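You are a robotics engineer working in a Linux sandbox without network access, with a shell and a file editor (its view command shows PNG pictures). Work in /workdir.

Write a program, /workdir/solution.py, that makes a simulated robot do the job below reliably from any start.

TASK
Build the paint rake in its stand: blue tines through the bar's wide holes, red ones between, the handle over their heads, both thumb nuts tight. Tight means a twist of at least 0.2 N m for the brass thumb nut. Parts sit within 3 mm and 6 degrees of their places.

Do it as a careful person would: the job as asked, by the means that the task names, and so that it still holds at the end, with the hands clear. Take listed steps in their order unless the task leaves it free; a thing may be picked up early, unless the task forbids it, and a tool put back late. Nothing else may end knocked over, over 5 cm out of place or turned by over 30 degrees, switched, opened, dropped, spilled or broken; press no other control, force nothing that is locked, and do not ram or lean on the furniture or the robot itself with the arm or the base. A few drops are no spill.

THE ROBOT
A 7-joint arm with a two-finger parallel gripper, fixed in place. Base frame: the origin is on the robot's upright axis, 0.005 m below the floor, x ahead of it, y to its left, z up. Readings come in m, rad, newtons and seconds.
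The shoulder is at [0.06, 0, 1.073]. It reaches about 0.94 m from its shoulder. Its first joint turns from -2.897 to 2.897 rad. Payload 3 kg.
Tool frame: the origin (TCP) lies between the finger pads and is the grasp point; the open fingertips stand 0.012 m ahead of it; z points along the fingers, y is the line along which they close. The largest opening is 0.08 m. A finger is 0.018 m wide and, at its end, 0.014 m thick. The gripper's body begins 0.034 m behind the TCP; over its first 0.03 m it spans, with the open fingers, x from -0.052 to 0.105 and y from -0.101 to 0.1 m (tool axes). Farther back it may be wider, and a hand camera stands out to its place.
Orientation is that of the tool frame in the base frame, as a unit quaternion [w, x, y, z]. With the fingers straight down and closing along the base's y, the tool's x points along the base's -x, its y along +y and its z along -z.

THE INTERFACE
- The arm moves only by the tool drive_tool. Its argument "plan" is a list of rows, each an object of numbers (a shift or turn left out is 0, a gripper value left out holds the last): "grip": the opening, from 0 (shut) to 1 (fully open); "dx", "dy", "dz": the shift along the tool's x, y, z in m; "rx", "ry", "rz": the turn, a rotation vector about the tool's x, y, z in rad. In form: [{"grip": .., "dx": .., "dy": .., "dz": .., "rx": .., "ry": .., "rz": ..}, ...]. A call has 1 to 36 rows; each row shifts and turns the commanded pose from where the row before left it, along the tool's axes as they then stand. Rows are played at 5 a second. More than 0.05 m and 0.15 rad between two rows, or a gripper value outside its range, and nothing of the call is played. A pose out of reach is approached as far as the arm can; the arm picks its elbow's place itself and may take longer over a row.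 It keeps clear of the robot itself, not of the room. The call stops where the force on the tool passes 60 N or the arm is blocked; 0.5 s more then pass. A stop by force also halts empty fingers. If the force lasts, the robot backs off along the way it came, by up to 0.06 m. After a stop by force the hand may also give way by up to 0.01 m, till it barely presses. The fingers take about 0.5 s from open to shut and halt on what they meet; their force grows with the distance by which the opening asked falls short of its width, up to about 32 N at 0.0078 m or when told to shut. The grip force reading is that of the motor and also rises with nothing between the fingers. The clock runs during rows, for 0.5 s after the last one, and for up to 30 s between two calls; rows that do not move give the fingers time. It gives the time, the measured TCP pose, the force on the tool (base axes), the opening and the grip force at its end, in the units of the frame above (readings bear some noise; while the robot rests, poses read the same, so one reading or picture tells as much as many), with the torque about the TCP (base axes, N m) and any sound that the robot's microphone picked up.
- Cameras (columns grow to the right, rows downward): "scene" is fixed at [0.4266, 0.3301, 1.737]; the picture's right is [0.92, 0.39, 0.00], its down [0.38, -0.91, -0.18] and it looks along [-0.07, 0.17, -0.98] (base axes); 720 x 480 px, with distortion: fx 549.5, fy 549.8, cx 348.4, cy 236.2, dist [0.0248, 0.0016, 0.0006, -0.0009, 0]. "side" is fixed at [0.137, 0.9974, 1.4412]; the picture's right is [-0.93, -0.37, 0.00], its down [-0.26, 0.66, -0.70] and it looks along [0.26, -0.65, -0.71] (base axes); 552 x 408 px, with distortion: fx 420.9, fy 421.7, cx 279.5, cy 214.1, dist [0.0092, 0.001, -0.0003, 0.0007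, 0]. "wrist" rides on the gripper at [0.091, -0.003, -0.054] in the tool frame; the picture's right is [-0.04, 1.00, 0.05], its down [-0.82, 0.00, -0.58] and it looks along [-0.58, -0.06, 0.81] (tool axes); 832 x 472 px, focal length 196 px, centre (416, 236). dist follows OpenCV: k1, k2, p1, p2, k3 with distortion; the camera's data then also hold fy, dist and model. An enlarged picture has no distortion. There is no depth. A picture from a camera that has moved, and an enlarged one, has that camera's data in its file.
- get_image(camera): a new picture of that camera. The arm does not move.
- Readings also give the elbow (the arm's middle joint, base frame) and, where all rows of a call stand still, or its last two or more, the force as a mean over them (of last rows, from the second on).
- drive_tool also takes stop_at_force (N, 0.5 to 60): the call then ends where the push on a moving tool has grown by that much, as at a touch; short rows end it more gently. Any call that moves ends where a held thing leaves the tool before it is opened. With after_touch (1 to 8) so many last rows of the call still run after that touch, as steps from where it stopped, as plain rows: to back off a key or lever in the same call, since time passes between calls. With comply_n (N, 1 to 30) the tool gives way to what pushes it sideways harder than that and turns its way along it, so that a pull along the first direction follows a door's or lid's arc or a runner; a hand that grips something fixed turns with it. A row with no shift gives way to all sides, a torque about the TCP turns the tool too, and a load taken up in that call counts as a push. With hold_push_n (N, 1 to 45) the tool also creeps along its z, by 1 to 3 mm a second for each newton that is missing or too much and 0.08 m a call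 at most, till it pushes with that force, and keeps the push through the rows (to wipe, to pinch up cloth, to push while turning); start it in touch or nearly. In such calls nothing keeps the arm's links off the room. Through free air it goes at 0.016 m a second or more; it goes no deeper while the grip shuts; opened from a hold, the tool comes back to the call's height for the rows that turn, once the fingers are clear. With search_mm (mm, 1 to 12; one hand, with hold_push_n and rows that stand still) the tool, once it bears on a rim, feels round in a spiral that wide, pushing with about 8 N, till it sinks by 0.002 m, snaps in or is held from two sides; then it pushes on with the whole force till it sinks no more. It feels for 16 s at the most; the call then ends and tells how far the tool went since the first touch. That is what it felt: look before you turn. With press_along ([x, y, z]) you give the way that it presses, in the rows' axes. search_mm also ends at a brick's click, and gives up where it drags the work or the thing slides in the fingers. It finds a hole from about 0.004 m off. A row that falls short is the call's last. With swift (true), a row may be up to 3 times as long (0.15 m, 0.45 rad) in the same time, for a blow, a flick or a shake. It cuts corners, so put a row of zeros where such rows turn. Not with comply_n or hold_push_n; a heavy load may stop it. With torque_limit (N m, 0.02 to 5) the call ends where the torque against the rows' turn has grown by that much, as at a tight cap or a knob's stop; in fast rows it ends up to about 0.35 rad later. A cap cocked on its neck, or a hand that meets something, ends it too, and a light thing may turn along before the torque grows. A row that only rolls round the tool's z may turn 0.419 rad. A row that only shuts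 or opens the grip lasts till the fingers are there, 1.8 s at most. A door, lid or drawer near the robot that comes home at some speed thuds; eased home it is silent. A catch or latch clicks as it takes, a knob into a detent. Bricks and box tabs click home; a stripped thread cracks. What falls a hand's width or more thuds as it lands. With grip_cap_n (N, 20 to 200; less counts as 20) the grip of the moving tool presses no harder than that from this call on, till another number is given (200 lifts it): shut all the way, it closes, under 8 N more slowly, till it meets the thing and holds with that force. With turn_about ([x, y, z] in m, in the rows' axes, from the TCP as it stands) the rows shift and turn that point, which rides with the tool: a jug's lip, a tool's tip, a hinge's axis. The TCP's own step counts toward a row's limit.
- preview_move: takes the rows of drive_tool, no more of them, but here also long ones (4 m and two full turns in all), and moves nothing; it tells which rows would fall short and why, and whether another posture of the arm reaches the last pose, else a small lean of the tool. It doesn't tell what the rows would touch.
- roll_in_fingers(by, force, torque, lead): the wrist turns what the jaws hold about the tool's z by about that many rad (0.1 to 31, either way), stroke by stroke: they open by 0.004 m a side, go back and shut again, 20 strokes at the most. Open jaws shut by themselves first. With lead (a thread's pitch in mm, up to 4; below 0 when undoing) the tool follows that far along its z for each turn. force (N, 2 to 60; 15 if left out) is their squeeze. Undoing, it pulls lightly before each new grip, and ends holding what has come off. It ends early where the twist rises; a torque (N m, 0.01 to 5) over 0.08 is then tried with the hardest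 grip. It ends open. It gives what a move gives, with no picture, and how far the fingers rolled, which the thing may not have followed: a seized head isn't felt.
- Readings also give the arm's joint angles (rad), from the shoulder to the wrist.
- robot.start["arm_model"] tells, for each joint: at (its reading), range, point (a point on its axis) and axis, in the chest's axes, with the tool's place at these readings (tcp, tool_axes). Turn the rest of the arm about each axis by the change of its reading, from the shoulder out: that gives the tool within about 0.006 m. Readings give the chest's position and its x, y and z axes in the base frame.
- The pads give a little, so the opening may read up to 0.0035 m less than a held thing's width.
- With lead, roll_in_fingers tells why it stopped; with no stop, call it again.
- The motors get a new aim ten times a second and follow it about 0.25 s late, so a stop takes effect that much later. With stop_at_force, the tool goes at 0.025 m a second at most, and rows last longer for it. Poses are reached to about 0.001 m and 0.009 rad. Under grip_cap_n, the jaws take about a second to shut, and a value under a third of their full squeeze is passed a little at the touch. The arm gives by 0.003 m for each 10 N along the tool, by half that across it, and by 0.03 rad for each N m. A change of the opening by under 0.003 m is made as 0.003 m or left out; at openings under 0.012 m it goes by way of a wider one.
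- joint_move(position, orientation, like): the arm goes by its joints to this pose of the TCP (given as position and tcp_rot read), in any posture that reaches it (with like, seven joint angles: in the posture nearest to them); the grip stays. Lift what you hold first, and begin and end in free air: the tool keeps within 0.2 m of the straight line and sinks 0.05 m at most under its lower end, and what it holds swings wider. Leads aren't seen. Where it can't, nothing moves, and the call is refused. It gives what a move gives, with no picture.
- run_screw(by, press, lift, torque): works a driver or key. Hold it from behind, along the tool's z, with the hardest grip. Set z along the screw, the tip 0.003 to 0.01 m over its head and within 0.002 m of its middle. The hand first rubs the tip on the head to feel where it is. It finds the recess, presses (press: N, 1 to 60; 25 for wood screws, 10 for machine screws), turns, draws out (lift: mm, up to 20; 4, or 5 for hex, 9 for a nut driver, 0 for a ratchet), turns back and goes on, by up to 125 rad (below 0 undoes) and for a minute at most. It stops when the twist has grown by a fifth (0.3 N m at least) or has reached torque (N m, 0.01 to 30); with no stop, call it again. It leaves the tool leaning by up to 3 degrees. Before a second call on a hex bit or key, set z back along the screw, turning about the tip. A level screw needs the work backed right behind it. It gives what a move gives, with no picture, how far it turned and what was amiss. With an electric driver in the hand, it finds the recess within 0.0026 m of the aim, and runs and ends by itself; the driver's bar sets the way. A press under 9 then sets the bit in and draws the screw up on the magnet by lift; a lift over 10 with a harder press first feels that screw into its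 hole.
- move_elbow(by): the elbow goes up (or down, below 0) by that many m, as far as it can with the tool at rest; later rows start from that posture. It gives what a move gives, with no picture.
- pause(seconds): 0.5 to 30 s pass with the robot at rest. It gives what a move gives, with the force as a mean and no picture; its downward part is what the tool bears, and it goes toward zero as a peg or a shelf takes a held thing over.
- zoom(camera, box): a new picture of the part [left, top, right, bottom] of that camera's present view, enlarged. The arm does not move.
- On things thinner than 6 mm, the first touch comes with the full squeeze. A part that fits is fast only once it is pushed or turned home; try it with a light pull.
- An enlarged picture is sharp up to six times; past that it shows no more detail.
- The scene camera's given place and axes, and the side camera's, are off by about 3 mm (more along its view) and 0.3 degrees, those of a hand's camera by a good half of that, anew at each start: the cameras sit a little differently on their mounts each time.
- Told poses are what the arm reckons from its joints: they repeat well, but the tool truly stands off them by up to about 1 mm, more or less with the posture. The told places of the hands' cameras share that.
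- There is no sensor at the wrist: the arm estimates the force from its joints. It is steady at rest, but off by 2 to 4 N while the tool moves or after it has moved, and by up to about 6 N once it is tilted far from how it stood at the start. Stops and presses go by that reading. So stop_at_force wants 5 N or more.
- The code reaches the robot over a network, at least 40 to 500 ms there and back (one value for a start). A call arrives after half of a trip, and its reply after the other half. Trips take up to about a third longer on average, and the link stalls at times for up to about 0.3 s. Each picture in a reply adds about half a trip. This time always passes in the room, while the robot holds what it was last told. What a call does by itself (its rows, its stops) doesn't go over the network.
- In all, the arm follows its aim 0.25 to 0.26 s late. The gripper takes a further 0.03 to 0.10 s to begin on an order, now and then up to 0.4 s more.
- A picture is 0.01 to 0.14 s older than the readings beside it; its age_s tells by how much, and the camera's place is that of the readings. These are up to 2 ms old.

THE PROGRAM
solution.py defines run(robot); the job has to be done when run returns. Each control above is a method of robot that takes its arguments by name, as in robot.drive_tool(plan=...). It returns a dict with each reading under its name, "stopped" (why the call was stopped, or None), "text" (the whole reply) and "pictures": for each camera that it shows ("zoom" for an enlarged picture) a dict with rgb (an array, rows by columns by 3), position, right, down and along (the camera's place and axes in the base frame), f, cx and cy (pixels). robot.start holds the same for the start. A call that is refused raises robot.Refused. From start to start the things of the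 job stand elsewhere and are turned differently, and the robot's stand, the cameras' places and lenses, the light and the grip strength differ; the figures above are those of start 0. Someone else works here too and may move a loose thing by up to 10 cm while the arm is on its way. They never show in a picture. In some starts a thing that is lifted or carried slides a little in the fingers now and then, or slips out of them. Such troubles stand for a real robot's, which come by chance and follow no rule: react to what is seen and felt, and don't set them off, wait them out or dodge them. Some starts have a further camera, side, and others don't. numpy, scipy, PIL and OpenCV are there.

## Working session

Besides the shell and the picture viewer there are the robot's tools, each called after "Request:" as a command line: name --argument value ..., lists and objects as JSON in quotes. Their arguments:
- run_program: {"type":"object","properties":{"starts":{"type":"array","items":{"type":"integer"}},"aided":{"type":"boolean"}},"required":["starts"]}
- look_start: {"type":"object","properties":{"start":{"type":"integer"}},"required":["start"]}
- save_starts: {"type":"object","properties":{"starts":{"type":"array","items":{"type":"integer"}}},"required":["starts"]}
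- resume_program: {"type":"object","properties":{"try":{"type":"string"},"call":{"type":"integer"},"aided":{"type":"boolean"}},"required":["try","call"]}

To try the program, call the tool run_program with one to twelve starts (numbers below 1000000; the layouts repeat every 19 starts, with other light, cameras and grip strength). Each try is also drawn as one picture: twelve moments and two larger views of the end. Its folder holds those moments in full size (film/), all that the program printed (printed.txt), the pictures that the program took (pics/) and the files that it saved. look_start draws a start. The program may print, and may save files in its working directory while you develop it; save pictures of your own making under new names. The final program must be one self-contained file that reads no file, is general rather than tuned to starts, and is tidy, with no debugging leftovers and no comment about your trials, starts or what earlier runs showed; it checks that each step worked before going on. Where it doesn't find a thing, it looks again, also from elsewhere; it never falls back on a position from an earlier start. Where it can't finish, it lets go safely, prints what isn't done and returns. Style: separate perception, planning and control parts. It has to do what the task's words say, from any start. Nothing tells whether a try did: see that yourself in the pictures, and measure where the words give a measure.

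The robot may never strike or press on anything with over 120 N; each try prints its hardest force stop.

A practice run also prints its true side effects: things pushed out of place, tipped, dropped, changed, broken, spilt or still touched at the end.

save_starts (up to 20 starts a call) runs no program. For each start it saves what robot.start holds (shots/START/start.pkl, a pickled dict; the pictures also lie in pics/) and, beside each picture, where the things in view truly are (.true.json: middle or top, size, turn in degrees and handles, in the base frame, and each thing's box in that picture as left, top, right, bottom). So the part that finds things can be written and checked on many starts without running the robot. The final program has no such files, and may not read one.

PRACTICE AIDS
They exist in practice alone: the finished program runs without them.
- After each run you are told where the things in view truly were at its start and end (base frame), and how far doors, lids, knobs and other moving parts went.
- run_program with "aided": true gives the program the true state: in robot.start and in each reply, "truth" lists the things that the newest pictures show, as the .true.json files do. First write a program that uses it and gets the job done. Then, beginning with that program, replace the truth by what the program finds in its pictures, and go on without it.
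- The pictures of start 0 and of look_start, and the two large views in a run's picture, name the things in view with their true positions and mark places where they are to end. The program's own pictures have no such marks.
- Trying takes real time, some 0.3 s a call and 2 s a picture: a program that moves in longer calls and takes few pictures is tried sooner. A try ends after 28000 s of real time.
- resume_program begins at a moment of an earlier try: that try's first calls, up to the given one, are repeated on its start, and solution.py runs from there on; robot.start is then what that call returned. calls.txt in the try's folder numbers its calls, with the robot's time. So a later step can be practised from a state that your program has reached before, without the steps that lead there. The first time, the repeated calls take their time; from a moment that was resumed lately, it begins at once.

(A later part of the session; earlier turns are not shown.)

```bash
cd /workdir && cat src/50_planning* src/60_control*
```

```text
# =============================================================================
# Planning
# =============================================================================

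SHOULDER = np.array([60.0, 0.0, 1073.0])
WRIST_BACK, WRIST_ASIDE = 207, 88       # from the TCP to the centre of the wrist
LEAST_REACH, EASY_REACH, FULL_REACH = 300, 706, 715     # from the shoulder to the centre of the wrist
ROLL_MIDDLE, ROLL_RANGE = 0.785, 2.6    # of the last joint, counted from the arm's bearing
FINGERS_DOWN = np.diag([-1.0, 1.0, -1.0])
CAMERA = Box((20, 112), (-18, 18), (-100, -44))
LEAST_PITCH, MOST_PITCH = -0.5, 0.8     # at which the hand still clears the table under its fingers
WIDEST = 80
NUT_GRASP = FINGERTIP + 2.5             # the TCP's height above a nut's foot while it is turned


def bearing(point):
    return float(np.arctan2(point[1] - SHOULDER[1], point[0] - SHOULDER[0]))


def tool_at(position, facing, pitch=0.0):
    """Fingers down and the camera looking towards `facing`; a pitch lifts the camera."""
    return Pose(turn(Z * facing) @ FINGERS_DOWN @ turn(Y * pitch), np.array(position, float))


def wrist_roll(position, facing):
    """How far the last joint is from the middle of its range."""
    return wrap(facing - bearing(position) - ROLL_MIDDLE)


def facing_and_lean(tool):
    """The tool's yaw, unwrapped as the last joint demands, and the turn that leans it."""
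    axis = np.cross(-Z, tool.R[:, 2])
    lean = unit(axis) * np.arctan2(length(axis), -tool.R[2, 2])
    facing = Pose(turn(-lean) @ tool.R @ FINGERS_DOWN).yaw
    return bearing(tool.p) + ROLL_MIDDLE + wrist_roll(tool.p, facing), lean


def facing_along(part):
    """That direction along a part which leaves the last joint more room."""
    return min((part.pose.yaw, part.pose.yaw + np.pi), key=lambda yaw: abs(wrist_roll(part.pose.p, yaw)))


def facing_across(part):
    """That direction across a part which leads away from the robot."""
    return bearing(part.pose.p) + wrap(part.pose.yaw + np.pi / 2 - bearing(part.pose.p), np.pi)


def turned_towards(part, yaw):
    """A part that is the same from both ends, with its x axis nearest to a yaw."""
    flipped = abs(wrap(part.pose.yaw - yaw)) > np.pi / 2
    return part.placed(part.pose @ Pose(turn(Z * np.pi * flipped)))


def stretch(tool):
    """How far the wrist's centre is from the shoulder."""
    axis = tool.R[:, 2]
    inwards = SHOULDER - tool.p + WRIST_BACK * axis
    return length(inwards - WRIST_ASIDE * unit(inwards - (inwards @ axis) * axis))


def within_reach(tool, reach=EASY_REACH):
    """The pose, drawn towards the robot as far as the arm needs."""
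    for _ in range(500):
        if stretch(tool) > reach:
            tool = tool.shifted(-2 * heading(bearing(tool.p)))
    return tool


def pull_needed(points):
    """The shift that brings the farthest of some points within reach of the upright tool."""
    tool = max((tool_at(point, 0) for point in points), key=stretch)
    return np.zeros(3) if stretch(tool) < FULL_REACH else within_reach(tool).p - tool.p


def path(start, end, stride):
    """Poses from one pose to another, at most `stride` and a small turn apart."""
    (facing0, lean0), (facing1, lean1) = facing_and_lean(start), facing_and_lean(end)
    swing = abs(facing1 - facing0) + length(lean1 - lean0)
    count = int(max(length(end.p - start.p) / stride, swing / 0.14)) + 1
    return [Pose(turn(lean0 + t * (lean1 - lean0)) @ tool_at(end.p, facing0 + t * (facing1 - facing0)).R,
                 start.p + t * (end.p - start.p)) for t in np.arange(1, count + 1) / count]


def spin(start, angle, stride=0.41):
    """Poses that only roll the tool about its own axis."""
    count = int(abs(angle) / stride) + 1
    return [start @ Pose(turn(Z * angle * t)) for t in np.arange(1, count + 1) / count]


def viewpoint(target, facing, height, ahead=0.25):
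    """The tool `height` above a point, which the camera sees `ahead` of straight down (a slope)."""
    return within_reach(tool_at(target + Z * height + heading(facing) * (90 - ahead * (height + 54)), facing))


def calibration_poses(bar):
    """Shifted, leant and turned views of the bar, which between them fix the camera's mount."""
    top, facing = bar.at(Z * BAR_TOP), facing_across(bar)
    middle = viewpoint(top, facing, 150)
    poses = [viewpoint(top, facing - 1.2, 150, 0.55)] if wrist_roll(top, facing) > 1.2 - ROLL_RANGE else []
    poses += [within_reach(middle.nudged(step)) for step in (
        (0, -110, 0, 0, 0, 0), (0, -55, 0, -0.35, 0, 0), (0, 55, 0, 0.35, 0, 0), (0, 110, 0, 0, 0, 0))]
    return poses + [viewpoint(top, facing + angle, 150, 0.55) for angle in (1.2, 2.4)]


def distance_to(box, points):
    """Distances from points to a box, below zero inside it."""
    beyond = np.maximum(box.low - points, points - box.high)
    return np.linalg.norm(np.maximum(beyond, 0), axis=1) + np.minimum(beyond.max(1), 0)


def clearance(tool, opening, obstacles):
    """The least distance from the hand to some points as it comes down to a pose."""
    near = obstacles[np.linalg.norm((obstacles - tool.p)[:, :2], axis=1) < 190]
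    boxes = hand_model(tool, opening).shape + [CAMERA]
    points = tool.inverse()(np.vstack([near, near - Z * 25, near - Z * 60]))
    points = points[points[:, 2] < 40]
    return min(distance_to(box, points).min(initial=100) for box in boxes)


def strain(tool):
    """A cost for coming near the ends of the arm's reach."""
    roll = abs(wrist_roll(tool.p, facing_and_lean(tool)[0]))
    return (max(stretch(tool) - EASY_REACH, 0) + 200 * max(stretch(tool) - FULL_REACH, 0)
            + 2 * max(LEAST_REACH - stretch(tool), 0) + 10000 * max(roll - ROLL_RANGE, 0))


def crowding(tool, opening, obstacles):
    """A cost for coming near obstacles."""
    room = clearance(tool, opening, obstacles)
    return 30 * max(4 - room, 0) + 0.5 * max(20 - room, 0)


def best_option(options, obstacles):
    """Of (tool pose, opening, drawback) options, the best for room, reach and drawback."""
    best, least = None, np.inf
    for cost, index in sorted((strain(tool) + drawback, index) for index, (tool, _, drawback) in enumerate(options)):
        if cost >= least:
            break
        cost += crowding(*options[index][:2], obstacles)
        if cost < least:
            best, least = options[index], cost
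    trace('      option', best[0], best[1], 'stretch', stretch(best[0]), 'room', clearance(*best[:2], obstacles), 'cost', least)
    return best[:2]


def lowest_grasp(pitch):
    """How high the TCP is when the fingers' lowest corner is a millimetre off the ground."""
    return 1 + FINGERTIP * np.cos(pitch) + 9 * abs(np.sin(pitch))


def lengthwise_grasps(part, width, foot, offsets, leans):
    """Grasps across a long part, `offsets` ahead of its middle; the first offset is the best."""
    options = []
    for facing, offset, pitch, lean in product(part.pose.yaw + np.array([0, np.pi]), offsets, (0, -0.2, 0.2), leans):
        grasp = tool_at((offset, 0, foot * part.scale[2] + lowest_grasp(pitch)), 0, pitch) @ Pose(turn(X * lean))
        drawback = 0.2 * abs(offset - offsets[0]) + 4 * abs(wrist_roll(part.pose.p, facing))
        options.append((turned_towards(part, facing).pose @ grasp, width * part.scale[1] + 16,
                        drawback + 300 * (abs(pitch) + abs(lean))))
    return options


def bar_grasps(bar):
    return lengthwise_grasps(bar, BAR_WIDTH, 0.5, (0, *range(-60, 61, 5)), (0,))


def handle_grasps(handle):
    return lengthwise_grasps(handle, GRIP_WIDTH, 16, (-15, -25, 0, 15), (0, -0.15, 0.15, -0.3, 0.3))


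def low_grasp(part, facing, pitch):
    """The tool over the middle of a part, with the fingers as far down its sides as they go."""
    return tool_at((*part.middle[:2], part.foot + lowest_grasp(pitch)), facing, pitch)


def upright_grasps(part, opening, facing):
    """Grasps of a round part from all sides; `facing` is the best."""
    return [(low_grasp(part, yaw, 0), opening, 2 * abs(wrist_roll(part.pose.p, yaw) - wrist_roll(part.pose.p, facing)))
            for yaw in facing + np.radians(np.arange(0, 360, 10))]


def righting_grasps(part, opening):
    """Grasps of a round part that has fallen over, leaning so that the hand can turn it upright."""
    axis = part.pose.R[:, 2]
    facings = np.radians(np.arange(0, 360, 10)) if axis[2] < -0.9 else [np.arctan2(axis[1], axis[0])]
    steepest = min(MOST_PITCH, part.pose.tilt)
    return [(low_grasp(part, facing, steepest - less), opening, 100 * less)
            for facing, less in product(facings, (0, 0.1))]


def makeshift_grasps(part, offsets=(0,)):
    """Grasps from any side, leaning or off centre, that serve to bring a round part to a better place."""
    options = []
    for facing in np.radians(np.arange(0, 360, 6)):
        side = heading(facing + np.pi / 2)
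        width, skew = np.ptp(part.corners() @ side), abs(side @ part.pose.R[:, 2])
        for pitch in np.arange(LEAST_PITCH + 0.1, MOST_PITCH + 0.01, 0.1):
            tool, drawback = low_grasp(part, facing, pitch), 50 + 15 * abs(pitch) + (20 if skew > 0.985 else 40 * skew)
            options += [(tool.shifted(side * offset), min(width + 13 + 2 * abs(offset), WIDEST), drawback + abs(offset) / 2)
                        for offset in offsets]
    return options


def raking_options(part):
    """Poses that set the tip of one wide open finger on a part that is too far away to grasp."""
    hull = part.hull()
    top = hull[hull[:, 2] > hull[:, 2].max() - 1.5]
    top = np.append(top[:, :2].mean(0), top[:, 2].max())
    return [(tool_at(top, facing, pitch) @ Pose(p=np.array([9, side * (WIDEST / 2 + 4), -FINGERTIP])), WIDEST, 10 * pitch)
            for facing, pitch, side in product(np.radians(np.arange(0, 360, 6)), (0.4, 0.6, 0.8, 1.0), (-1, 1))]


def parking_options(load, pitch, opening, spots, obstacles):
    """Poses that put a load, given in the tool's frame, on the table where it is easy to take again."""
    crowd, options = KDTree(obstacles[:, :2]), []
    for spot, facing in product(spots, np.radians(np.arange(0, 360, 15))):
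        tool = tool_at(spot, facing, pitch)
        tool = tool.shifted(Z * max(spot[2] - load.placed(tool @ load.pose).foot, lowest_grasp(pitch) - 1))
        part = load.placed(tool @ load.pose)
        room = crowd.query(part.hull()[:, :2])[0].min()
        drawback = max(70 - room, 0.1 * (room - 70)) + max(stretch(tool_at(spot, 0)) - 650, 0)
        if part.pose.tilt > 0.5:
            again = righting_grasps(part, opening)[0][0]
            drawback += strain(again) + crowding(again, opening, obstacles)
        options.append((tool, opening, drawback))
    return options


def settled_grip(tool, part):
    """The part's pose in the tool's frame once the pads have squared and centred it."""
    grip = tool.inverse() @ part.pose
    if abs(grip.R[1, 2]) > 0.9:
        return grip
    axis = unit(grip.R[:, 2] * [1, 0, 1])
    return Pose(np.column_stack([np.cross(Y, axis), Y, axis]), grip.p * [1, 0, 1])


def righting_pitch(grip):
    """The tool's pitch at which what it holds is upright."""
    return float(np.arctan2(grip.R[0, 2], -grip.R[2, 2]))


def free_arc(point, opening, obstacles):
    """The widest range of facings (least, most) through which the upright hand can turn at a point."""
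    facings = bearing(point) + ROLL_MIDDLE + np.linspace(-2.3, 2.3, 47)
    rooms = np.array([clearance(tool_at(point, facing), opening, obstacles) for facing in facings])
    free = np.flatnonzero(rooms >= min(3, np.median(rooms)))
    arc = max(np.split(free, np.flatnonzero(np.diff(free) > 1) + 1), key=len)
    return facings[arc[0]], facings[arc[-1]]


def probing_offsets(step):
    """Where to try a fit: at the aim, then in rings round it."""
    rings = [step * ring * heading(angle + ring) for ring in (1, 1.8) for angle in np.arange(6) * np.pi / 3]
    return [np.zeros(3)] + rings


# =============================================================================
# Control: the robot
# =============================================================================

class Failure(Exception):
    """A step could not be done."""


def require(condition, complaint):
    if not condition:
        raise Failure(complaint)


class Robot:
    """The robot's controls in millimetres and absolute poses."""

    def __init__(self, api):
        self.api = api
        self.reply = api.pause(seconds=0.5)
        self.aim = self.pose
        self.grip = self.opening
        self.mount_error = np.zeros(6)
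        self.lens = make_view(api.get_image(camera="wrist")["pictures"]["wrist"], self.hand)
        self.mount = self.pose.inverse() @ self.lens.camera

    @property
    def pose(self):
        w, *xyz = self.reply["tcp_rot"]
        return Pose(Rotation.from_quat([*xyz, w]).as_matrix(), 1000 * np.array(self.reply["position"]))

    @property
    def opening(self):
        return 1000 * self.reply["opening"]

    @property
    def moment(self):
        return self.reply["moment"][2]

    @property
    def hand(self):
        return hand_model(self.pose, self.opening)

    @property
    def holds(self):
        return self.grip == 0 and self.opening > 1

    def look_from_above(self):
        return make_view(self.api.get_image(camera="scene")["pictures"]["scene"], self.hand)

    def look(self, points=None, margin=12):
        """A picture of the hand camera, enlarged to hold the points with a margin in pixels."""
        size = np.array(self.lens.rgb.shape[1::-1])
        share, middle = 1.0, size / 2
        if points is not None:
            pixels = np.clip(replace(self.lens, camera=self.pose @ self.mount).project(points), 0, size)
            share = max(*(np.ptp(pixels, axis=0) + 2 * margin) / size, 1 / 6)
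            middle = (pixels.min(0) + pixels.max(0)) / 2
        if share > 0.9:
            picture = self.api.get_image(camera="wrist")["pictures"]["wrist"]
        else:
            corner = np.clip(middle - share * size / 2, 0, size * (1 - share))
            box = [int(value) for value in (*corner, *(corner + share * size))]
            picture = self.api.zoom(camera="wrist", box=box)["pictures"]["zoom"]
        view = make_view(picture, self.hand)
        hand = hand_model(view.camera @ self.mount.inverse(), self.opening)
        return replace(view, hand=hand).corrected(self.mount_error)

    def play(self, poses, **options):
        """Drives through the poses.  Tells whether the way was free."""
        for first in range(0, len(poses), 36):
            rows, aim = [], self.aim
            for pose in poses[first:first + 36]:
                step, aim = aim.inverse() @ pose, pose
                numbers = np.round([*step.p / 1000, *turn_vector(step.R), min(self.grip / WIDEST, 1)], 7)
                rows.append(dict(zip(("dx", "dy", "dz", "rx", "ry", "rz", "grip"), numbers.tolist())))
            self.reply = self.api.drive_tool(plan=rows, **options)
            self.aim = aim
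            if self.reply["stopped"] or length(self.pose.p - aim.p) > 6:
                self.aim = self.pose
                return False
        return True

    def move(self, *goals, opening=None, stride=40):
        """Moves through free air and learns a little of how the arm stands off its aim."""
        self.grip = self.grip if opening is None else opening
        legs = [pose for start, end in zip((self.aim, *goals), goals) for pose in path(start, end, stride)]
        if not self.play(legs + [goals[-1]]):
            raise Failure(f"a move was cut short ({self.reply['stopped']})")
        error = self.aim.inverse() @ self.pose
        trace('      moved', error.p, turn_vector(error.R) * 1000)
        self.aim = self.aim.nudged(0.4 * np.concatenate([error.p, turn_vector(error.R)]))

    def travel(self, goal, level, opening=None):
        """Goes up to at least `level`, across, and to the goal."""
        level = max(level, min(self.aim.p[2], goal.p[2]))
        up, over = (pose.at_height(max(level, pose.p[2])) for pose in (self.aim, goal))
        if opening is not None and opening > self.grip + 1 and self.aim.p[2] < level - 5:
            self.move(up)
        self.move(up, over, goal, opening=opening)

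    def settle(self, goal, points, tolerance):
        """Comes down to the goal until some points of the tool lie right, seen from above."""
        self.move(goal.shifted(Z * 5), goal)
        for _ in range(5):
            error = np.linalg.norm((self.pose(points) - goal(points))[:, :2], axis=1).max()
            trace('    settle', error)
            if error < tolerance:
                return
            self.move(goal.shifted(Z * 5), goal)

    def feel(self, goal, stride=1.0, force=7):
        """Goes slowly to the goal, or until a touch.  Tells whether it got there."""
        return self.play(path(self.aim, goal, stride), stop_at_force=force)

    def drag(self, shift, force):
        """Moves sideways while pressing down."""
        self.play([self.aim] * 5 + path(self.aim, self.aim.shifted(shift), 2.5),
                  hold_push_n=force, press_along=(-self.aim.R[2]).tolist())
        self.aim = self.pose

    def rise(self, by, stride=20):
        self.move(self.aim.shifted(Z * by), stride=stride)

    def set_jaws(self, opening):
        self.grip = opening
        self.play([self.aim])

    def swing_to(self, goal):
        """Rolls the tool on the spot to the facing of a pose close by, and goes there."""
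        self.play(spin(self.aim, facing_and_lean(self.aim)[0] - facing_and_lean(goal)[0]))
        self.move(goal)

    def run_on(self, angle, opening, stride=0.41):
        """Grips a nut, turns it clockwise while it turns freely, and lets go.  Returns the turn."""
        self.set_jaws(0)
        facing, pressed = facing_and_lean(self.pose)[0], self.aim.shifted(-Z * 0.8)
        self.play([pressed] + spin(pressed, angle, stride), torque_limit=0.4)
        require(self.holds, "there is no nut between the fingers")
        self.set_jaws(opening)
        trace('    stroke', facing - facing_and_lean(self.pose)[0])
        return facing - facing_and_lean(self.pose)[0]

    def wind(self, angle, opening, twist, idle):
        """Grips a nut, turns it step by step up to a twist, and lets go.  Returns the twist reached.

        `idle` collects readings of the moment with open fingers, which give its zero.
        """
        idle.append(self.moment)
        self.set_jaws(0)
        require(self.holds, "there is no nut between the fingers")
        moments = []
        for pose in spin(self.aim, angle, 0.2):
            self.play([pose])
            moments.append(self.moment)
            if peak_twist(moments, idle) > twist:
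                break
        self.set_jaws(opening)
        idle.append(self.moment)
        trace('    wind', np.mean(idle), np.array(moments), peak_twist(moments, idle))
        return peak_twist(moments, idle)
```

```bash
cd /workdir && cat src/65_bench* src/45_measure*
```

```text
# =============================================================================
# Control: looking for things
# =============================================================================

class Bench:
    """Knows where things were last seen, and takes the camera there to look again."""

    def __init__(self, robot):
        self.robot = robot
        self.table = robot.pose.p[2] - 300
        self.scale = np.ones(3)
        self.middle = robot.pose.at_height(self.table).p
        self.seen = {}              # the things on the table, by kind
        self.bar = None             # once it is in the stand
        self.stand = None           # as last seen under the bar
        self.fitted = []            # (kind, seat) of what sits on the bar
        self.stock = {}             # the colour of the tine in each seat of the block
        self.clutter = np.zeros((0, 3))
        self.spots = []             # places known to be on the table

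    def level(self, hang=FINGERTIP):
        """The height at which the tool, with something hanging below it, clears the work."""
        near = self.clutter[np.linalg.norm((self.clutter - self.middle)[:, :2], axis=1) < 250]
        return near[:, 2].max(initial=self.table + (SEAT + BAR_TOP + HEAD_TOP + GRIP_TOP) * self.scale[2]) + hang + 5

    def rake(self, *kinds):
        """What sits on the bar, or those of it that are of some kinds."""
        return [self.bar.carrying(kind, seat) for kind, seat in self.fitted if kind in kinds or not kinds]

    def things(self):
        things = list(chain(*self.seen.values()))
        things += [block.carrying("head", seat) for block in self.seen.get("block", ())
                   for seat in BLOCK_SEATS if self.stock.get(seat, True)]
        return things + ([self.bar, self.bar.carrying("stand", -Z * SEAT)] + self.rake() if self.bar else [])

    def obstacles(self, target=None):
        """Points of everything on the table, or of all that the hand could meet on its way to a target."""
        if target is None:
            return np.vstack([self.clutter] + [thing.hull() for thing in self.things()])
        points = np.vstack([self.clutter] + [thing.hull() for thing in self.things()
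                                             if length(thing.pose.p - target.pose.p) > 8])
        return points[points[:, 2] > target.foot + 2]

    def note(self, kind, part):
        """Keeps in mind where a part has been seen, put or lost."""
        others = [nut for nut in self.seen["nut"] if length(nut.middle - part.middle) > 20] if kind == "nut" else []
        self.seen[kind] = [part] + others

    def vacate(self, kind, part):
        """Keeps in mind that a part has been picked up."""
        self.seen[kind] = self.seen.get(kind, [])[1:]
        if kind in ("bar", "handle") and part.foot < self.table + 3 and part.pose.tilt < 0.05:
            self.spots += [spot + share * (self.middle - spot) for share in (0, 0.15, 0.3)
                           for spot in part.at([(x, 0, 0) for x in range(-105, 106, 35)])]

    def look_at(self, points, facing, height, ahead=0.25, margin=12):
        """Takes the camera above some points and returns a view of them."""
        robot, target = self.robot, np.append(points[:, :2].mean(0), points[:, 2].min())
        level = self.level(SHAFT * self.scale[2] if robot.holds else FINGERTIP)
        pose = viewpoint(target, facing, max(height, level - target[2]), ahead)
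        robot.travel(pose, level, None if robot.holds else WIDEST)
        return robot.look(points, margin)

    def sweep(self, height):
        """Wide views of both cameras, with the hand at several places above the work."""
        facing = bearing(self.middle)
        for aside, back in ((0, 0), (-250, 0), (250, 0), (0, 200), (-400, 200), (400, 200)):
            target = self.middle + aside * heading(facing + np.pi / 2) - back * heading(facing)
            if length((target - SHOULDER)[:2]) > 350:
                self.robot.travel(viewpoint(target, bearing(target), height), self.table + height)
                yield self.robot.look()
                yield self.robot.look_from_above()

    def find_bar(self, overview):
        """The bar at its true height and size, from two views of it."""
        for view in chain([overview], self.sweep(300)):
            for rough in sight_bar(view, self.table, self.scale, 0.35)[:1]:
                self.robot.move(viewpoint(rough.pose.p, facing_across(rough), 300), opening=WIDEST)
                closer = self.robot.look()
                for again in sight_bar(closer, self.table, self.scale, 0.35):
                    bar = triangulate((view, rough), (closer, again))
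                    trace('bar', closer, bar)
                    if bar:
                        return bar
        raise Failure("the bar was not found")

    def survey(self):
        """Measures the table's height, the kit's size and the camera's mount, and maps the bench."""
        robot = self.robot
        robot.mount_error = np.zeros(6)
        overview = robot.look_from_above()
        bar, sightings = self.find_bar(overview), []
        for pose in calibration_poses(bar):
            robot.move(pose)
            view = robot.look(bar.corners(), 25)
            for found in sight_bar(view, bar.pose.p[2], bar.scale, 0.15, bar)[:1]:
                found = fit([view], found, freedom(3, 3, 3, 0.01, 0.01, 0.02, 0.02, 0.1), 3)
                bar = turned_towards(found, bar.pose.yaw)
                sightings.append((view, bar))
                trace('  sighting', view, bar)
        require(len(sightings) >= 5, "the bar was lost from sight")
        robot.mount_error, bar = calibrate(sightings)
        trace('calibrated', robot.mount_error[:3], robot.mount_error[3:] * 1000, bar, bar.scale * 100)
        require(bar.support > 0.6, "the views of the bar disagree")
        self.table, self.scale, self.middle = bar.pose.p[2], bar.scale, bar.pose.p
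        self.clutter = np.zeros((0, 3))
        self.seen = {kind: detect(overview, kind, self.middle, self.scale)[:count]
                     for kind, count in (("stand", 1), ("handle", 1), ("block", 1), ("nut", 2))}
        self.seen["bar"] = [bar]
        trace('survey', overview, *chain(*self.seen.values()))
        stand = self.locate("stand")
        self.middle = stand.pose.p
        self.map_clutter(viewpoint(self.middle, facing_across(stand), 270, 0))

    def map_clutter(self, pose):
        views = []
        for shift in ((0, 0, 0), (0, 35, 0), (35, 0, 0)):
            self.robot.move(pose @ Pose(p=np.array(shift, float)))
            views.append(self.robot.look())
            trace('  scan', views[-1])
        points = raised_points(views, self.table)
        self.clutter = points[KDTree(self.obstacles()[:, :2]).query(points[:, :2])[0] > 20]
        trace('clutter', len(points), len(self.clutter))

    def candidates(self, view, kind):
        """Loose parts of a kind in a view, the likeliest first."""
        standing = detect(view, kind, self.robot.pose.at_height(self.table).p, self.scale)
        dropped = [replace(part, support=part.support - 0.1)
                   for part in detect_dropped(view, kind, self.table, self.scale)]
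        parts = []
        for part in sorted(standing + dropped, key=lambda part: -part.support):
            if not any(in_line(view, part, other) for other in parts + self.rake(kind)):
                parts.append(part)
        trace('  candidates', kind, view, *parts)
        return parts

    def inspect(self, kind, guess, facing):
        """Looks closely at the place where a part was seen.  Returns the part, or None."""
        view = self.look_at(guess.corners(), facing, 165, 0.6 if kind == "nut" else 0.25, 30)
        found = confirmed(view, kind, [guess, upturned(guess)] if kind == "nut" else [guess])
        if not found or found[0].support < (0.8 if kind in TUMBLES else 0.7):
            found = self.candidates(view, kind) or found
        trace('inspect', kind, view, *(found or [None, guess]))
        if not found:
            return None
        views, part = [view], found[0]
        if part.pose.tilt > 0.001 or abs(part.foot - self.table) > 3:
            views.append(self.look_at(part.corners(), facing + 1.2, 165, 0.5, 30))
            part = best_fit(views, [along_sight(view, part, factor) for factor in np.linspace(0.91, 1.09, 7)], TUMBLED, 3)
            trace('  two views', view, part, part.foot - self.table)
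            trace('  two views', views[1], part)
            if part.support < LEAST_SUPPORT[kind] or part.foot < self.table - 5:
                return None
            part = part.standing_on(self.table) if part.foot < self.table + 2.5 else part
            if part.pose.tilt > (0.12 if kind == "nut" else 0.02):
                return part
        return fit(views, part.placed(upright(part.pose.p, part.pose.yaw)), LYING, 2)

    def search(self, point):
        """Views of the table round a point, from all sides."""
        for turned in (0, np.pi, np.pi / 2, -np.pi / 2):
            yield self.look_at(circle(np.append(point[:2], self.table), 190)[0], bearing(point) + turned, 240, 0.4)

    def guesses(self, kind):
        """Where a part may be: where it was last seen, near there, or anywhere on the bench."""
        views, tried = self.sweep(270), []
        if self.seen.get(kind):
            last = self.seen[kind].pop(0)
            yield last
            views = chain(self.search(last.pose.p), views)
        for view in views:
            fresh = [part for part in self.candidates(view, kind) if sum(length(part.middle - p) < 15 for p in tried) < 2]
            tried += [part.middle for part in fresh[:3]]
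            yield from fresh[:3]

    def locate(self, kind, facing=None):
        """A loose part of this kind, freshly measured."""
        for guess in self.guesses(kind):
            usual = bearing(guess.pose.p) if kind in ("nut", *SHAFT_RADII) else facing_across(guess)
            part = self.inspect(kind, guess, usual if facing is None else facing)
            if part:
                self.note(kind, part)
                self.clutter = self.clutter[KDTree(part.hull()[:, :2]).query(self.clutter[:, :2])[0] > 20]
                return part
        raise Failure(f"the {kind}{' tine' * (kind in SHAFT_RADII)} was not found")

    def take_stock(self):
        """Sees which tines stand in the block."""
        block = self.locate("block", self.bar.pose.yaw)
        view = self.robot.look(block.corners())
        self.stock = {seat: head_colour(view, block.carrying("head", seat)) for seat in BLOCK_SEATS}
        trace('stock', view, block, list(self.stock.values()))

    def track_bar(self, view, *others):
        """Follows the bar in the stand.  Tells whether the view shows it where it was."""
        bar = fit([view], self.bar, freedom(2, 2, 0.5, yaw=0.02), 2.5, self.rake() + list(others))
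        trace('  track bar', view, bar, self.bar.pose.inverse()(bar.pose.p))
        if bar.support > 0.5:
            self.bar = bar
        return bar.support > 0.5

    def inspect_rake(self):
        """A view of the whole rake, which is looked for if the stand has been moved."""
        for _ in range(2):
            stand = self.bar.carrying("stand", -Z * SEAT)
            view = self.look_at(np.vstack([stand.corners(), self.bar.corners()]), facing_across(stand), 160, 0.27)
            self.stand = fit([view], stand, LYING, 4, [self.bar] + self.rake())
            trace('  track stand', view, self.stand)
            if self.stand.support > 0.35 and self.track_bar(view, self.stand):
                return view
            self.seen["loaded stand"] = [self.bar.carrying("loaded stand", -Z * SEAT)]
            stand = turned_towards(self.locate("loaded stand"), self.bar.pose.yaw)
            self.bar, self.seen["loaded stand"] = stand.carrying("bar", Z * SEAT), []
        raise Failure("the bar is not in the stand")


# =============================================================================
# Perception: measuring
# =============================================================================

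LYING = freedom(5, 5, 1, yaw=0.05)
RESTING = freedom(3, 3, 3, 0.05, 0.05, 0.05)
HELD = {"bar": freedom(5, 0.5, 5, 0.01, 0.1, 0.01), "handle": freedom(5, 0.5, 5, 0.01, 0.1, 0.01),
        "nut": freedom(0.3, 0.3, 3, 0.01, 0.1), "red": freedom(0.3, 0.3, 3, 0.03, 0.05),
        "blue": freedom(0.3, 0.3, 3, 0.03, 0.05)}


def sliding(part):
    """The freedom of a part to slide and turn a little on a level, whichever way up it lies."""
    upward = np.abs(part.pose.R[2])
    return freedom(*0.2 + 3 * np.sqrt(1 - np.minimum(upward, 1) ** 2), *0.03 * upward)


def best_fit(views, guesses, free, reach, others=()):
    return max((fit(views, guess, free, reach, others) for guess in guesses), key=lambda part: part.support)


def upturned(nut):
    return nut.placed(nut.pose @ Pose(turn(Y * np.pi), Z * NUT_TOP * nut.scale[2]))


def head_in_bar(view, bar, x, highest):
    """The head of the tine in a hole of the bar, standing up to `highest` above its seat, or None."""
    for rise in range(0, highest + 1, 4):
        head = fit([view], bar.carrying("head", (x, 0, BAR_TOP + rise)), freedom(0.7, 0.7, 2), 3, [bar])
        trace('  head', view, head, bar.local(head.pose.p) - (x, 0, BAR_TOP))
        if head.support > 0.5 and head_colour(view, head, bar) == tine_colour(x):
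            return head
    return None


def sight_bar(view, level, scale, slack, *guesses):
    """Bars in a view whose height and size are known only roughly."""
    return confirmed(view, "bar", patch_guesses(view, "bar", level, scale, (1 - slack, 1 + slack)) + [*guesses], 0.1)


def triangulate(first, second):
    """The bar at its true height and size, from two (view, bar) pairs that assumed a height."""
    eyes = [view.camera.p for view, _ in (first, second)]
    rays = [bar.at(Z * BAR_TOP) - view.camera.p for view, bar in (first, second)]
    sizes = [240 * bar.scale[0] for _, bar in (first, second)]
    system = np.vstack([np.column_stack([rays[0], -rays[1]]), [sizes[0], -sizes[1]]])
    gap = np.append(eyes[1] - eyes[0], 0)
    factors = np.linalg.lstsq(system, gap, rcond=None)[0]
    if length(gap) < 80 or length(system @ factors - gap) > 20:
        return None
    bar = second[1]
    return Part(bar.shape, Pose(bar.pose.R, eyes[1] + factors[1] * (bar.pose.p - eyes[1])),
                factors[1] * bar.scale)


def held_part(view, kind, grip, scale):
    """The part in the fingers.  It may have slid or swung since it was seen at `grip`."""
    def after(slip):
        slide, sink, swing = slip
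        tool = view.hand.pose.nudged((slide, 0, sink, 0, swing, 0))
        return fit([view], Part(SHAPES[kind], tool @ grip, scale), HELD[kind], 3)

    best = after((0, 0, 0))
    slides = (0, -6, 6) if kind in ("bar", "handle") else (0, -3, 3)
    for swing, sink, slide in product((0, -0.08, 0.08, -0.18, 0.18, -0.3, 0.3), (0, 4, 8), slides):
        if best.support > 0.72:
            break
        best = max(best, after((slide, sink, swing)), key=lambda part: part.support)
    return best


def peak_twist(moments, idle):
    """The most twist that noisy readings vouch for.  It rises and falls as the pads slip over the knurls."""
    highest = np.sort(moments)[::-1] - np.mean(idle)
    return max(np.mean(highest[:count]) - doubt for count, doubt in zip(range(1, len(highest) + 1), (0.12, 0.06, 0.03)))


def raised_points(views, table):
    """Points of whatever stands on the table, from three views a little apart."""
    first, *others = views
    rows, columns = first.rgb.shape[:2]
    pixels = np.stack(np.meshgrid(np.arange(columns), np.arange(rows)), -1)
    anchors = np.float32(list(product((0.3 * columns, 0.7 * columns), (0.1 * rows, 0.5 * rows))))
    heights = np.arange(-30, 180, 5)
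    images = [cv2.GaussianBlur(np.sqrt(view.rgb + 4), (0, 0), 0.7) for view in views]
    images = [image - cv2.blur(image, (15, 15)) for image in images]
    costs = np.zeros((len(heights), rows, columns), np.float32)
    for cost, height in zip(costs, heights):
        for view, image in zip(others, images[1:]):
            warp = cv2.getPerspectiveTransform(np.float32(view.project(first.on_level(anchors, table + height))), anchors)
            cost += cv2.blur(np.abs(cv2.warpPerspective(image, warp, (columns, rows)) - images[0]).sum(-1), (7, 7))
    best = heights[costs.argmin(0)]
    rival = np.where(np.abs(heights[:, None, None] - best) > 20, costs, np.inf).min(0)
    sure = (best > 25) & (best < 150) & (rival > 1.6 * costs.min(0) + 0.1)
    sure = cv2.erode(sure.astype(np.uint8), np.ones((3, 3))) > 0
    points = first.on_level(pixels[sure], table + best[sure][:, None])
    points = 4 * np.unique(np.round(points[first.shows(points)] / 4), axis=0)
    return points[KDTree(points).query_ball_point(points, 12, return_length=True) >= 12]
```

```bash
cd /workdir && cat src/30_fit* src/40_detect*
```

```text
# =============================================================================
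# Perception: pictures, and fitting models to their edges
# =============================================================================

# Brightness and two colour differences, the latter stressed: shadows have little colour.
EDGE_COLOURS = np.array([[0.4, 0.4, 0.2], [0.8, -0.8, 0], [0.35, 0.35, -0.7]], np.float32)


@dataclass(frozen=True)
class View:
    """A picture without distortion, its camera, and the hand as it stood."""
    rgb: np.ndarray
    camera: Pose
    focal: float
    centre: np.ndarray
    hand: Part

    def project(self, points):
        local = self.camera.inverse()(points)
        return self.centre + self.focal * local[..., :2] / np.maximum(local[..., 2:], 1.0)

    def rays(self, pixels):
        flat = (np.asarray(pixels, float) - self.centre) / self.focal
        return unit(np.concatenate([flat, np.ones_like(flat[..., :1])], -1) @ self.camera.R.T)

    def on_level(self, pixels, z):
        rays = self.rays(pixels)
        return self.camera.p + rays * (z - self.camera.p[2]) / np.minimum(rays[..., 2:], -0.02)

    def pixel_size(self, points):
        return np.maximum(self.camera.inverse()(points)[..., 2], 1.0) / self.focal

    def frames(self, points, margin=3):
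        pixels = self.project(points)
        return ((pixels > margin) & (pixels < np.array(self.rgb.shape[1::-1]) - 1 - margin)).all(-1)

    def shows(self, points):
        return self.frames(points) & ~self.hand.hides(points, self.camera.p)

    def sample(self, pixels):
        """Colours at a two-dimensional array of pixel positions."""
        pixels = pixels.astype(np.float32)
        return cv2.remap(self.rgb, pixels[..., 0], pixels[..., 1], cv2.INTER_LINEAR,
                         borderMode=cv2.BORDER_REPLICATE)

    def colours(self, points):
        return self.sample(self.project(points)[None])[0]

    def corrected(self, mount_error):
        return replace(self, camera=self.camera.nudged(mount_error))


def make_view(picture, hand):
    rgb, focal = picture["rgb"].astype(np.float32), picture["f"]
    centre = np.array([picture["cx"], picture["cy"]]) - 0.5
    if picture.get("dist") is not None:
        lens = np.array([[focal, 0, centre[0]], [0, picture.get("fy", focal), centre[1]], [0, 0, 1]])
        ideal = np.array([[focal, 0, centre[0]], [0, focal, centre[1]], [0, 0, 1]])
        rgb = cv2.undistort(rgb, lens, np.array(picture["dist"], float), None, ideal)
    axes = np.column_stack([picture["right"], picture["down"], picture["along"]])
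    camera = Pose(Rotation.from_matrix(axes).as_matrix(), 1000 * np.array(picture["position"]))
    return View(rgb, camera, focal, centre, hand)


class EdgeMatch:
    """For each visible point of a part's outline, the likeliest edge within `reach` of it."""

    def __init__(self, view, part, reach, others=()):
        eye = view.camera.p
        outlines = [solid.outline(part.local(eye)) for solid in part.shape]
        points, tangents = (np.vstack(column) for column in zip(*outlines))
        weights = np.repeat([solid.weight for solid in part.shape], [len(line[0]) for line in outlines])
        world = part.at(points)
        seen = view.shows(world)
        for thing in (part, *others):
            seen &= ~thing.hides(world, eye)
        self.view, self.points, self.weights, world = view, points[seen], weights[seen], world[seen]
        pixels = view.project(world)
        along = unit(view.project(part.at(self.points + 0.1 * tangents[seen])) - pixels)
        self.normals = along[:, ::-1] * [1, -1]
        self.targets, self.strength = pixels, np.zeros(len(pixels))
        self.pixel = view.pixel_size(world)
        self.reach = np.clip(reach / self.pixel, 2.0, 60.0)
        if len(pixels):
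            self._search(pixels, along)

    def _search(self, pixels, along):
        half = int(np.ceil(self.reach.max())) + 3
        steps = np.arange(-half, half + 1.0)
        line = pixels[:, None] + steps[None, :, None] * self.normals[:, None]
        profile = np.mean([self.view.sample(line + side * along[:, None]) for side in (-1, 0, 1)], 0)
        slope = np.linalg.norm(gaussian_filter1d(profile @ EDGE_COLOURS.T, 1.0, 1, order=1), axis=2)
        peaks = (slope >= np.roll(slope, 1, 1)) & (slope > np.roll(slope, -1, 1))
        distance = np.abs(steps) / self.reach[:, None]
        merit = np.sqrt(slope) * np.exp(-distance ** 2) * (peaks & (distance <= 1))
        rows, best = np.arange(len(pixels)), np.clip(merit.argmax(1), 1, 2 * half - 1)
        before, peak, after = (slope[rows, best + k] for k in (-1, 0, 1))
        fraction = np.clip(0.5 * (after - before) / np.maximum(2 * peak - before - after, 1e-6), -1, 1)
        self.targets = pixels + (steps[best] + fraction)[:, None] * self.normals
        self.strength = np.clip((peak - 1.0) / 2.0, 0, 1) * (merit[rows, best] > 0)

    def misses(self, part, view=None):
        """Signed distances in pixels from the outline to the edges found."""
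        pixels = (view or self.view).project(part.at(self.points))
        return ((pixels - self.targets) * self.normals).sum(1)

    def hits(self, part):
        return self.strength * (np.abs(self.misses(part)) < np.maximum(0.8, 0.45 / self.pixel))


def robust_solve(misses, matches, freedom, start):
    """Parameters that make misses(parameters) small; `freedom` is their likely size."""
    weights = np.concatenate([m.weights * m.strength for m in matches])
    tolerance = np.concatenate([m.reach for m in matches]) / 3
    free = np.flatnonzero(freedom)
    values = start.copy()
    for _ in range(2):
        errors = misses(values)
        slopes = np.column_stack([(misses(values + 1e-3 * freedom * np.eye(len(values))[i]) - errors) / 1e-3
                                  for i in free])
        step = np.zeros(len(free))
        for widening in (3, 2, 1.5, 1, 1):
            trust = weights / (1 + ((errors + slopes @ step) / (widening * tolerance)) ** 2) ** 2
            weighted = slopes.T * trust / tolerance ** 2
            step = -np.linalg.solve(weighted @ slopes + np.eye(len(free)),
                                    weighted @ errors + values[free] / freedom[free])
        values[free] += step * freedom[free]
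    return values


def freedom(x=0, y=0, z=0, roll=0, pitch=0, yaw=0, width=0, height=0):
    return np.array([x, y, z, roll, pitch, yaw, width, height], float)


def fit(views, guess, free, reach, others=()):
    """The part moved, within its freedom, so that its outline lies on the views' edges."""
    step = np.zeros(8)
    for distance in np.geomspace(reach, 0.8, 2 + int(2 * np.log2(reach / 0.8))):
        matches = [EdgeMatch(view, guess.nudged(step), distance, others) for view in views]
        if sum(len(m.points) for m in matches) < 10:
            return replace(guess, support=0.0)
        step = robust_solve(lambda s: np.concatenate([m.misses(guess.nudged(s)) for m in matches]),
                            matches, free, step)
    part = guess.nudged(step)
    return replace(part, support=sum(m.hits(part) @ m.weights for m in matches)
                   / sum(m.weights.sum() for m in matches))


def calibrate(sightings):
    """The error of the hand camera's mount, and the bar, from (view, bar) pairs."""
    first = sightings[0][1]
    guess = first.placed(upright(first.pose.p, first.pose.yaw))
    free = np.concatenate([freedom(20, 20, 20, yaw=0.1, width=0.1, height=0.1), [3] * 3, [0.005] * 3])
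    values = np.zeros(14)
    matches = [EdgeMatch(view, bar, 1.0) for view, bar in sightings]

    def misses(v):
        return np.concatenate([m.misses(guess.nudged(v[:8]), view.corrected(v[8:]))
                               for m, (view, _) in zip(matches, sightings)])

    for slack in (0.02, 0.1, 0.4):
        values = robust_solve(lambda v: slack * misses(v), matches, free, values)
    for reach in (1.5, 1.0, 0.8):
        matches = [EdgeMatch(view.corrected(values[8:]), guess.nudged(values[:8]), reach)
                   for view, _ in sightings]
        values = robust_solve(misses, matches, free, values)
    bar = guess.nudged(values[:8])
    worst = min(np.average(m.hits(bar), weights=m.weights) for m in matches)
    return values[8:], replace(bar, support=worst)


# =============================================================================
# Perception: finding the parts
# =============================================================================

def warmth(rgb):
    return rgb[..., 0] - rgb[..., 2]


def brightness(rgb):
    return (rgb[..., 0] + rgb[..., 1]) / 2


def greyness(rgb):
    return rgb.min(-1) - 0.5 * np.ptp(rgb, axis=-1)


def redness(rgb):
    return 255 * (rgb[..., 0] - 2 * rgb[..., 1] + np.minimum(rgb[..., 1], rgb[..., 2])) / (rgb[..., 0] + 25)


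def blueness(rgb):
    return 255 * (rgb[..., 2] - rgb[..., 0]) / (rgb[..., 2] + 25)


def saturation(rgb):
    return np.ptp(rgb, axis=-1) / (rgb.max(-1) + 5)


def yellowness(rgb):
    """The hue of a warm colour: 0 is red and 1 is yellow."""
    return (rgb[..., 1] - rgb[..., 2]) / np.maximum(warmth(rgb), 1)


CHANNELS = {"bar": (warmth, brightness), "handle": (warmth, redness), "stand": (greyness,),
            "loaded stand": (), "block": (warmth, brightness), "nut": (warmth, brightness),
            "red": (redness,), "blue": (blueness,)}
FACE_LEVELS = {"bar": (BAR_TOP,), "handle": (PLATE_TOP,), "stand": (FOOT_TOP, STAND_TOP),
               "loaded stand": (FOOT_TOP, SEAT + BAR_TOP), "block": (BLOCK_TOP,), "nut": (NUT_TOP,)}
LEAST_SUPPORT = {"bar": 0.6, "handle": 0.6, "stand": 0.42, "loaded stand": 0.4, "block": 0.55, "nut": 0.55,
                 "red": 0.55, "blue": 0.55}
TUMBLED = freedom(10, 10, 10, 0.2, 0.2, 0.2)
# How a part that has been dropped may come to lie, with its length along x.
TUMBLES = {"bar": [turn(Y * pitch) for pitch in (0, -0.25, 0.25)],
           "handle": [turn(Y * pitch) for pitch in (0, -0.3, 0.3)],
           "nut": [np.eye(3), turn(Y * np.pi)] + [turn(Z * k * np.pi / 4) @ turn(Y * np.pi / 2) for k in range(8)],
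           **{colour: [turn(Y * pitch) for pitch in (1.47, -1.47, 1, -1)] for colour in SHAFT_RADII}}


def blobs(view, channel, thinnest):
    """Outlines of the patches that stand out in a colour channel, at a ladder of thresholds."""
    image = cv2.GaussianBlur(channel(view.rgb), (0, 0), 0.8)
    for level in np.concatenate([np.geomspace(12, 80, 12), np.arange(92, 250, 12)]):
        mask = cv2.morphologyEx((image > level).astype(np.uint8), cv2.MORPH_OPEN, np.ones((thinnest, thinnest)))
        for contour in cv2.findContours(mask, cv2.RETR_LIST, cv2.CHAIN_APPROX_SIMPLE)[0]:
            if -cv2.contourArea(contour, oriented=True) > 20:
                yield contour[:, 0].astype(float)


def footprint(view, pixels, z):
    """Centre, yaw and sides of the rectangle round an outline cast on a level, and its fill."""
    points = view.on_level(pixels, z)[:, :2].astype(np.float32)
    centre, sides, degrees = cv2.minAreaRect(points)
    yaw = np.radians(degrees + (90 if sides[1] > sides[0] else 0))
    fill = cv2.contourArea(points) / max(sides[0] * sides[1], 1)
    return np.array([*centre, z]), yaw, np.array([max(sides), min(sides)]) + 1e-3, fill


def patch_guesses(view, kind, table, scale, slack, attitudes=(np.eye(3),)):
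    """Poses and sizes at which the model would cover a patch of the picture: the best for each attitude."""
    slender = kind in SHAFT_RADII
    patches = [footprint(view, outline, table) for channel in CHANNELS[kind]
               for outline in blobs(view, channel, 1 if slender else 3)]
    guesses = []
    for attitude in attitudes:
        model = Part(SHAPES[kind], Pose(attitude), scale).standing_on(0)
        size, found = np.ptp(model.corners(), axis=0).max(), []
        for centre, yaw, sides, fill in patches:
            if fill < (0.25 if slender else 0.5) or not 0.6 < sides[0] / size < 2.6 or length(centre[:2]) > 1100:
                continue
            part = model.placed(upright(centre, yaw) @ model.pose)
            for _ in range(3):
                middle, _, expected, _ = footprint(view, view.project(part.corners()), table)
                growth = np.clip(part.scale[0] / scale[0] * sides[0] / expected[0], *slack)
                part = Part(part.shape, part.pose.shifted(0.85 * (centre - middle)), scale * growth)
            misfit = np.abs(np.log(sides / expected)) @ [1, 0.4]
            if misfit < (0.5 if kind in ("nut", "block") else 0.25) and (kind != "nut" or is_brass(view, part)):
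                found.append((misfit, len(found), part))
        guesses += distinct([part for _, _, part in sorted(found)], 4)[:60 // len(attitudes) if kind == "nut" else 10]
    return guesses


def distinct(parts, apart):
    kept = []
    for part in parts:
        if all(length(part.pose.p - other.pose.p) > apart for other in kept):
            kept.append(part)
    return kept


def edge_directions(view, points):
    """The edges of a view on a level grid, as complex numbers of twice their angle."""
    pixels = view.project(points)
    image = cv2.GaussianBlur(np.sqrt(view.sample(pixels) + 8) @ EDGE_COLOURS.T, (0, 0), 1.0)
    slope = (cv2.Sobel(image, -1, 1, 0) + 1j * cv2.Sobel(image, -1, 0, 1)) / 8
    doubled = (slope ** 2).sum(-1)
    return -doubled / (np.abs(doubled) + 0.03) * view.frames(points, 6)


def edge_guesses(view, kind, around, scale, cell=2.0, cells=384):
    """Upright poses near a point of the table at which the model's level edges meet the view's."""
    points, tangents = (np.vstack(column) for column in
                        zip(*(solid.outline(FROM_ABOVE) for solid in SHAPES[kind])))
    steps = (np.arange(cells) - cells // 2) * cell
    grid = np.stack(np.meshgrid(steps, steps, [0]), -1)[:, :, 0] + around
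    levels = [(fft2(edge_directions(view, grid + Z * z * scale[2])),
               (points[:, 2] == z) & (tangents[:, 2] == 0)) for z in FACE_LEVELS[kind]]
    best, best_yaw = np.zeros((2, cells, cells), np.float32)
    for yaw in np.radians(np.arange(0, 1 if kind == "nut" else 180, 2)):
        spectrum = 0
        for directions, chosen in levels:
            spots = np.round(points[chosen] * scale @ turn(Z * yaw).T / cell).astype(int)
            template = np.zeros((cells, cells), np.complex64)
            template[spots[:, 1], spots[:, 0]] = (tangents[chosen] @ [1, 1j, 0] * np.exp(1j * yaw)) ** 2
            spectrum = spectrum + directions * fft2(template).conj()
        votes = ifft2(spectrum).real
        best_yaw[votes > best] = yaw
        best = np.maximum(best, votes)
    peaks = np.argwhere((best == cv2.dilate(best, np.ones((9, 9)))) & (best > 0))
    peaks = sorted(map(tuple, peaks), key=lambda peak: -best[peak])[:10]
    return [Part(SHAPES[kind], upright(grid[peak], best_yaw[peak]), scale) for peak in peaks]


def face_colour(view, part, points):
    """Median colour of the visible ones among some points of a part, or None."""
    world = part.at(points)
    seen = view.shows(world) & ~part.hides(world, view.camera.p)
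    return np.median(view.colours(world[seen]), 0) if seen.any() else None


def is_hole(view, part, spot):
    """Whether a spot on a level face is much darker than the ring round it."""
    inside, around = (face_colour(view, part, circle(np.array(spot), radius)[0]) for radius in (0.8, 8))
    return inside is not None and around is not None and inside[0] < 0.8 * around[0]


def is_brass(view, nut):
    colour = np.median(view.colours(nut.at(circle(Z * 0.6 * NUT_TOP, 8)[0])), 0)
    return colour.max() > 235 or saturation(colour) > 0.4 and 0.3 < yellowness(colour) < 1.1


def head_colour(view, head, *others):
    """'red' or 'blue' if a tine's head fills this place, else None."""
    points = head.at(list(product((-4, 0, 4), (-4, 0, 4), (4, 7, 10))))
    seen = view.shows(points)
    for other in others:
        seen &= ~other.hides(points, view.camera.p)
    if not seen.any():
        return None
    colours = view.colours(points[seen])
    if np.mean(blueness(colours) > 25) > 0.5:
        return "blue"
    if np.mean((redness(colours) > 70) & (yellowness(colours) < 0.2)) > 0.5:
        return "red"
    return None


def has_colours_of(kind, view, part):
    if kind == "bar":
        return sum(is_hole(view, part, (x, 0, BAR_TOP)) for x in HOLE_XS) >= 4
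    if kind == "handle":
        colour = face_colour(view, part, [(x, 0, PLATE_TOP) for x in (-85, -70, 70, 85)])
        return (colour is not None and saturation(colour) > 0.25 and yellowness(colour) < 0.55
                and any(is_hole(view, part, (x, 0, PLATE_TOP)) for x in STUD_XS)
                and not any(is_hole(view, part, (x, 0, BAR_TOP)) for x in (-70, 70)))
    if kind in ("stand", "loaded stand"):
        colour = face_colour(view, part, [(x, y, FOOT_TOP) for x in range(-80, 81, 20) for y in (-28, 28)])
        return colour is not None and saturation(colour) < 0.33 and colour.max() > 60
    if kind == "block":
        colour = face_colour(view, part, [(x, 0, BLOCK_TOP) for x in (-50, -20, 0, 20, 50)])
        seats = sum(bool(head_colour(view, part.carrying("head", seat))) or is_hole(view, part, seat)
                    for seat in BLOCK_SEATS)
        return colour is not None and saturation(colour) > 0.1 and yellowness(colour) > 0.25 and seats >= 4
    if kind == "nut":
        on_its_rim = abs(part.pose.R[2, 2]) < 0.5
        return is_brass(view, part) and (on_its_rim or any(is_hole(view, part, Z * z) for z in (0, NUT_TOP)))
    return head_colour(view, part) == kind


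def convincing(view, kind, parts):
    """Those of the parts that fit the view in outline and colour, the best first."""
    parts = [part for part in parts if part.support > LEAST_SUPPORT[kind] and has_colours_of(kind, view, part)]
    return distinct(sorted(parts, key=lambda part: -part.support), 18)


def confirmed(view, kind, guesses, slack=0.0):
    """Those of some level guesses that can be slid to fit the view."""
    free = freedom(15, 15, yaw=0 if kind == "nut" else 0.15, width=slack)
    return convincing(view, kind, [fit([view], guess, free, 4 if kind == "nut" else 6) for guess in guesses])


def detect(view, kind, around, scale):
    """Upright parts of a kind on the table, within some 400 mm of a point on it."""
    if kind not in FACE_LEVELS:
        return []
    guesses = patch_guesses(view, kind, around[2], scale, (1, 1)) + edge_guesses(view, kind, around, scale)
    return confirmed(view, kind, [guess for guess in guesses if length(guess.pose.p - around) < 550])


def along_sight(view, part, factor):
    """The part at `factor` times its distance from the camera."""
    return part.placed(part.pose.shifted((factor - 1) * (part.pose.p - view.camera.p)))


def in_line(view, part, other):
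    """Whether two parts are at the same place in a view."""
    return length(np.cross(unit(part.middle - view.camera.p), other.middle - view.camera.p)) < 10


def detect_dropped(view, kind, table, scale):
    """Parts of a kind that lie any way up, on the table or on something else."""
    if kind not in TUMBLES:
        return []
    guesses = [replace(along_sight(view, guess, scale[0] / guess.scale[0]), scale=scale)
               for guess in patch_guesses(view, kind, table, scale, (1, 1.5), TUMBLES[kind])]
    parts = [fit([view], guess, TUMBLED, 6 if kind in ("bar", "handle") else 3) for guess in guesses]
    return convincing(view, kind, [part for part in parts if -25 < part.foot - table < 120])
```

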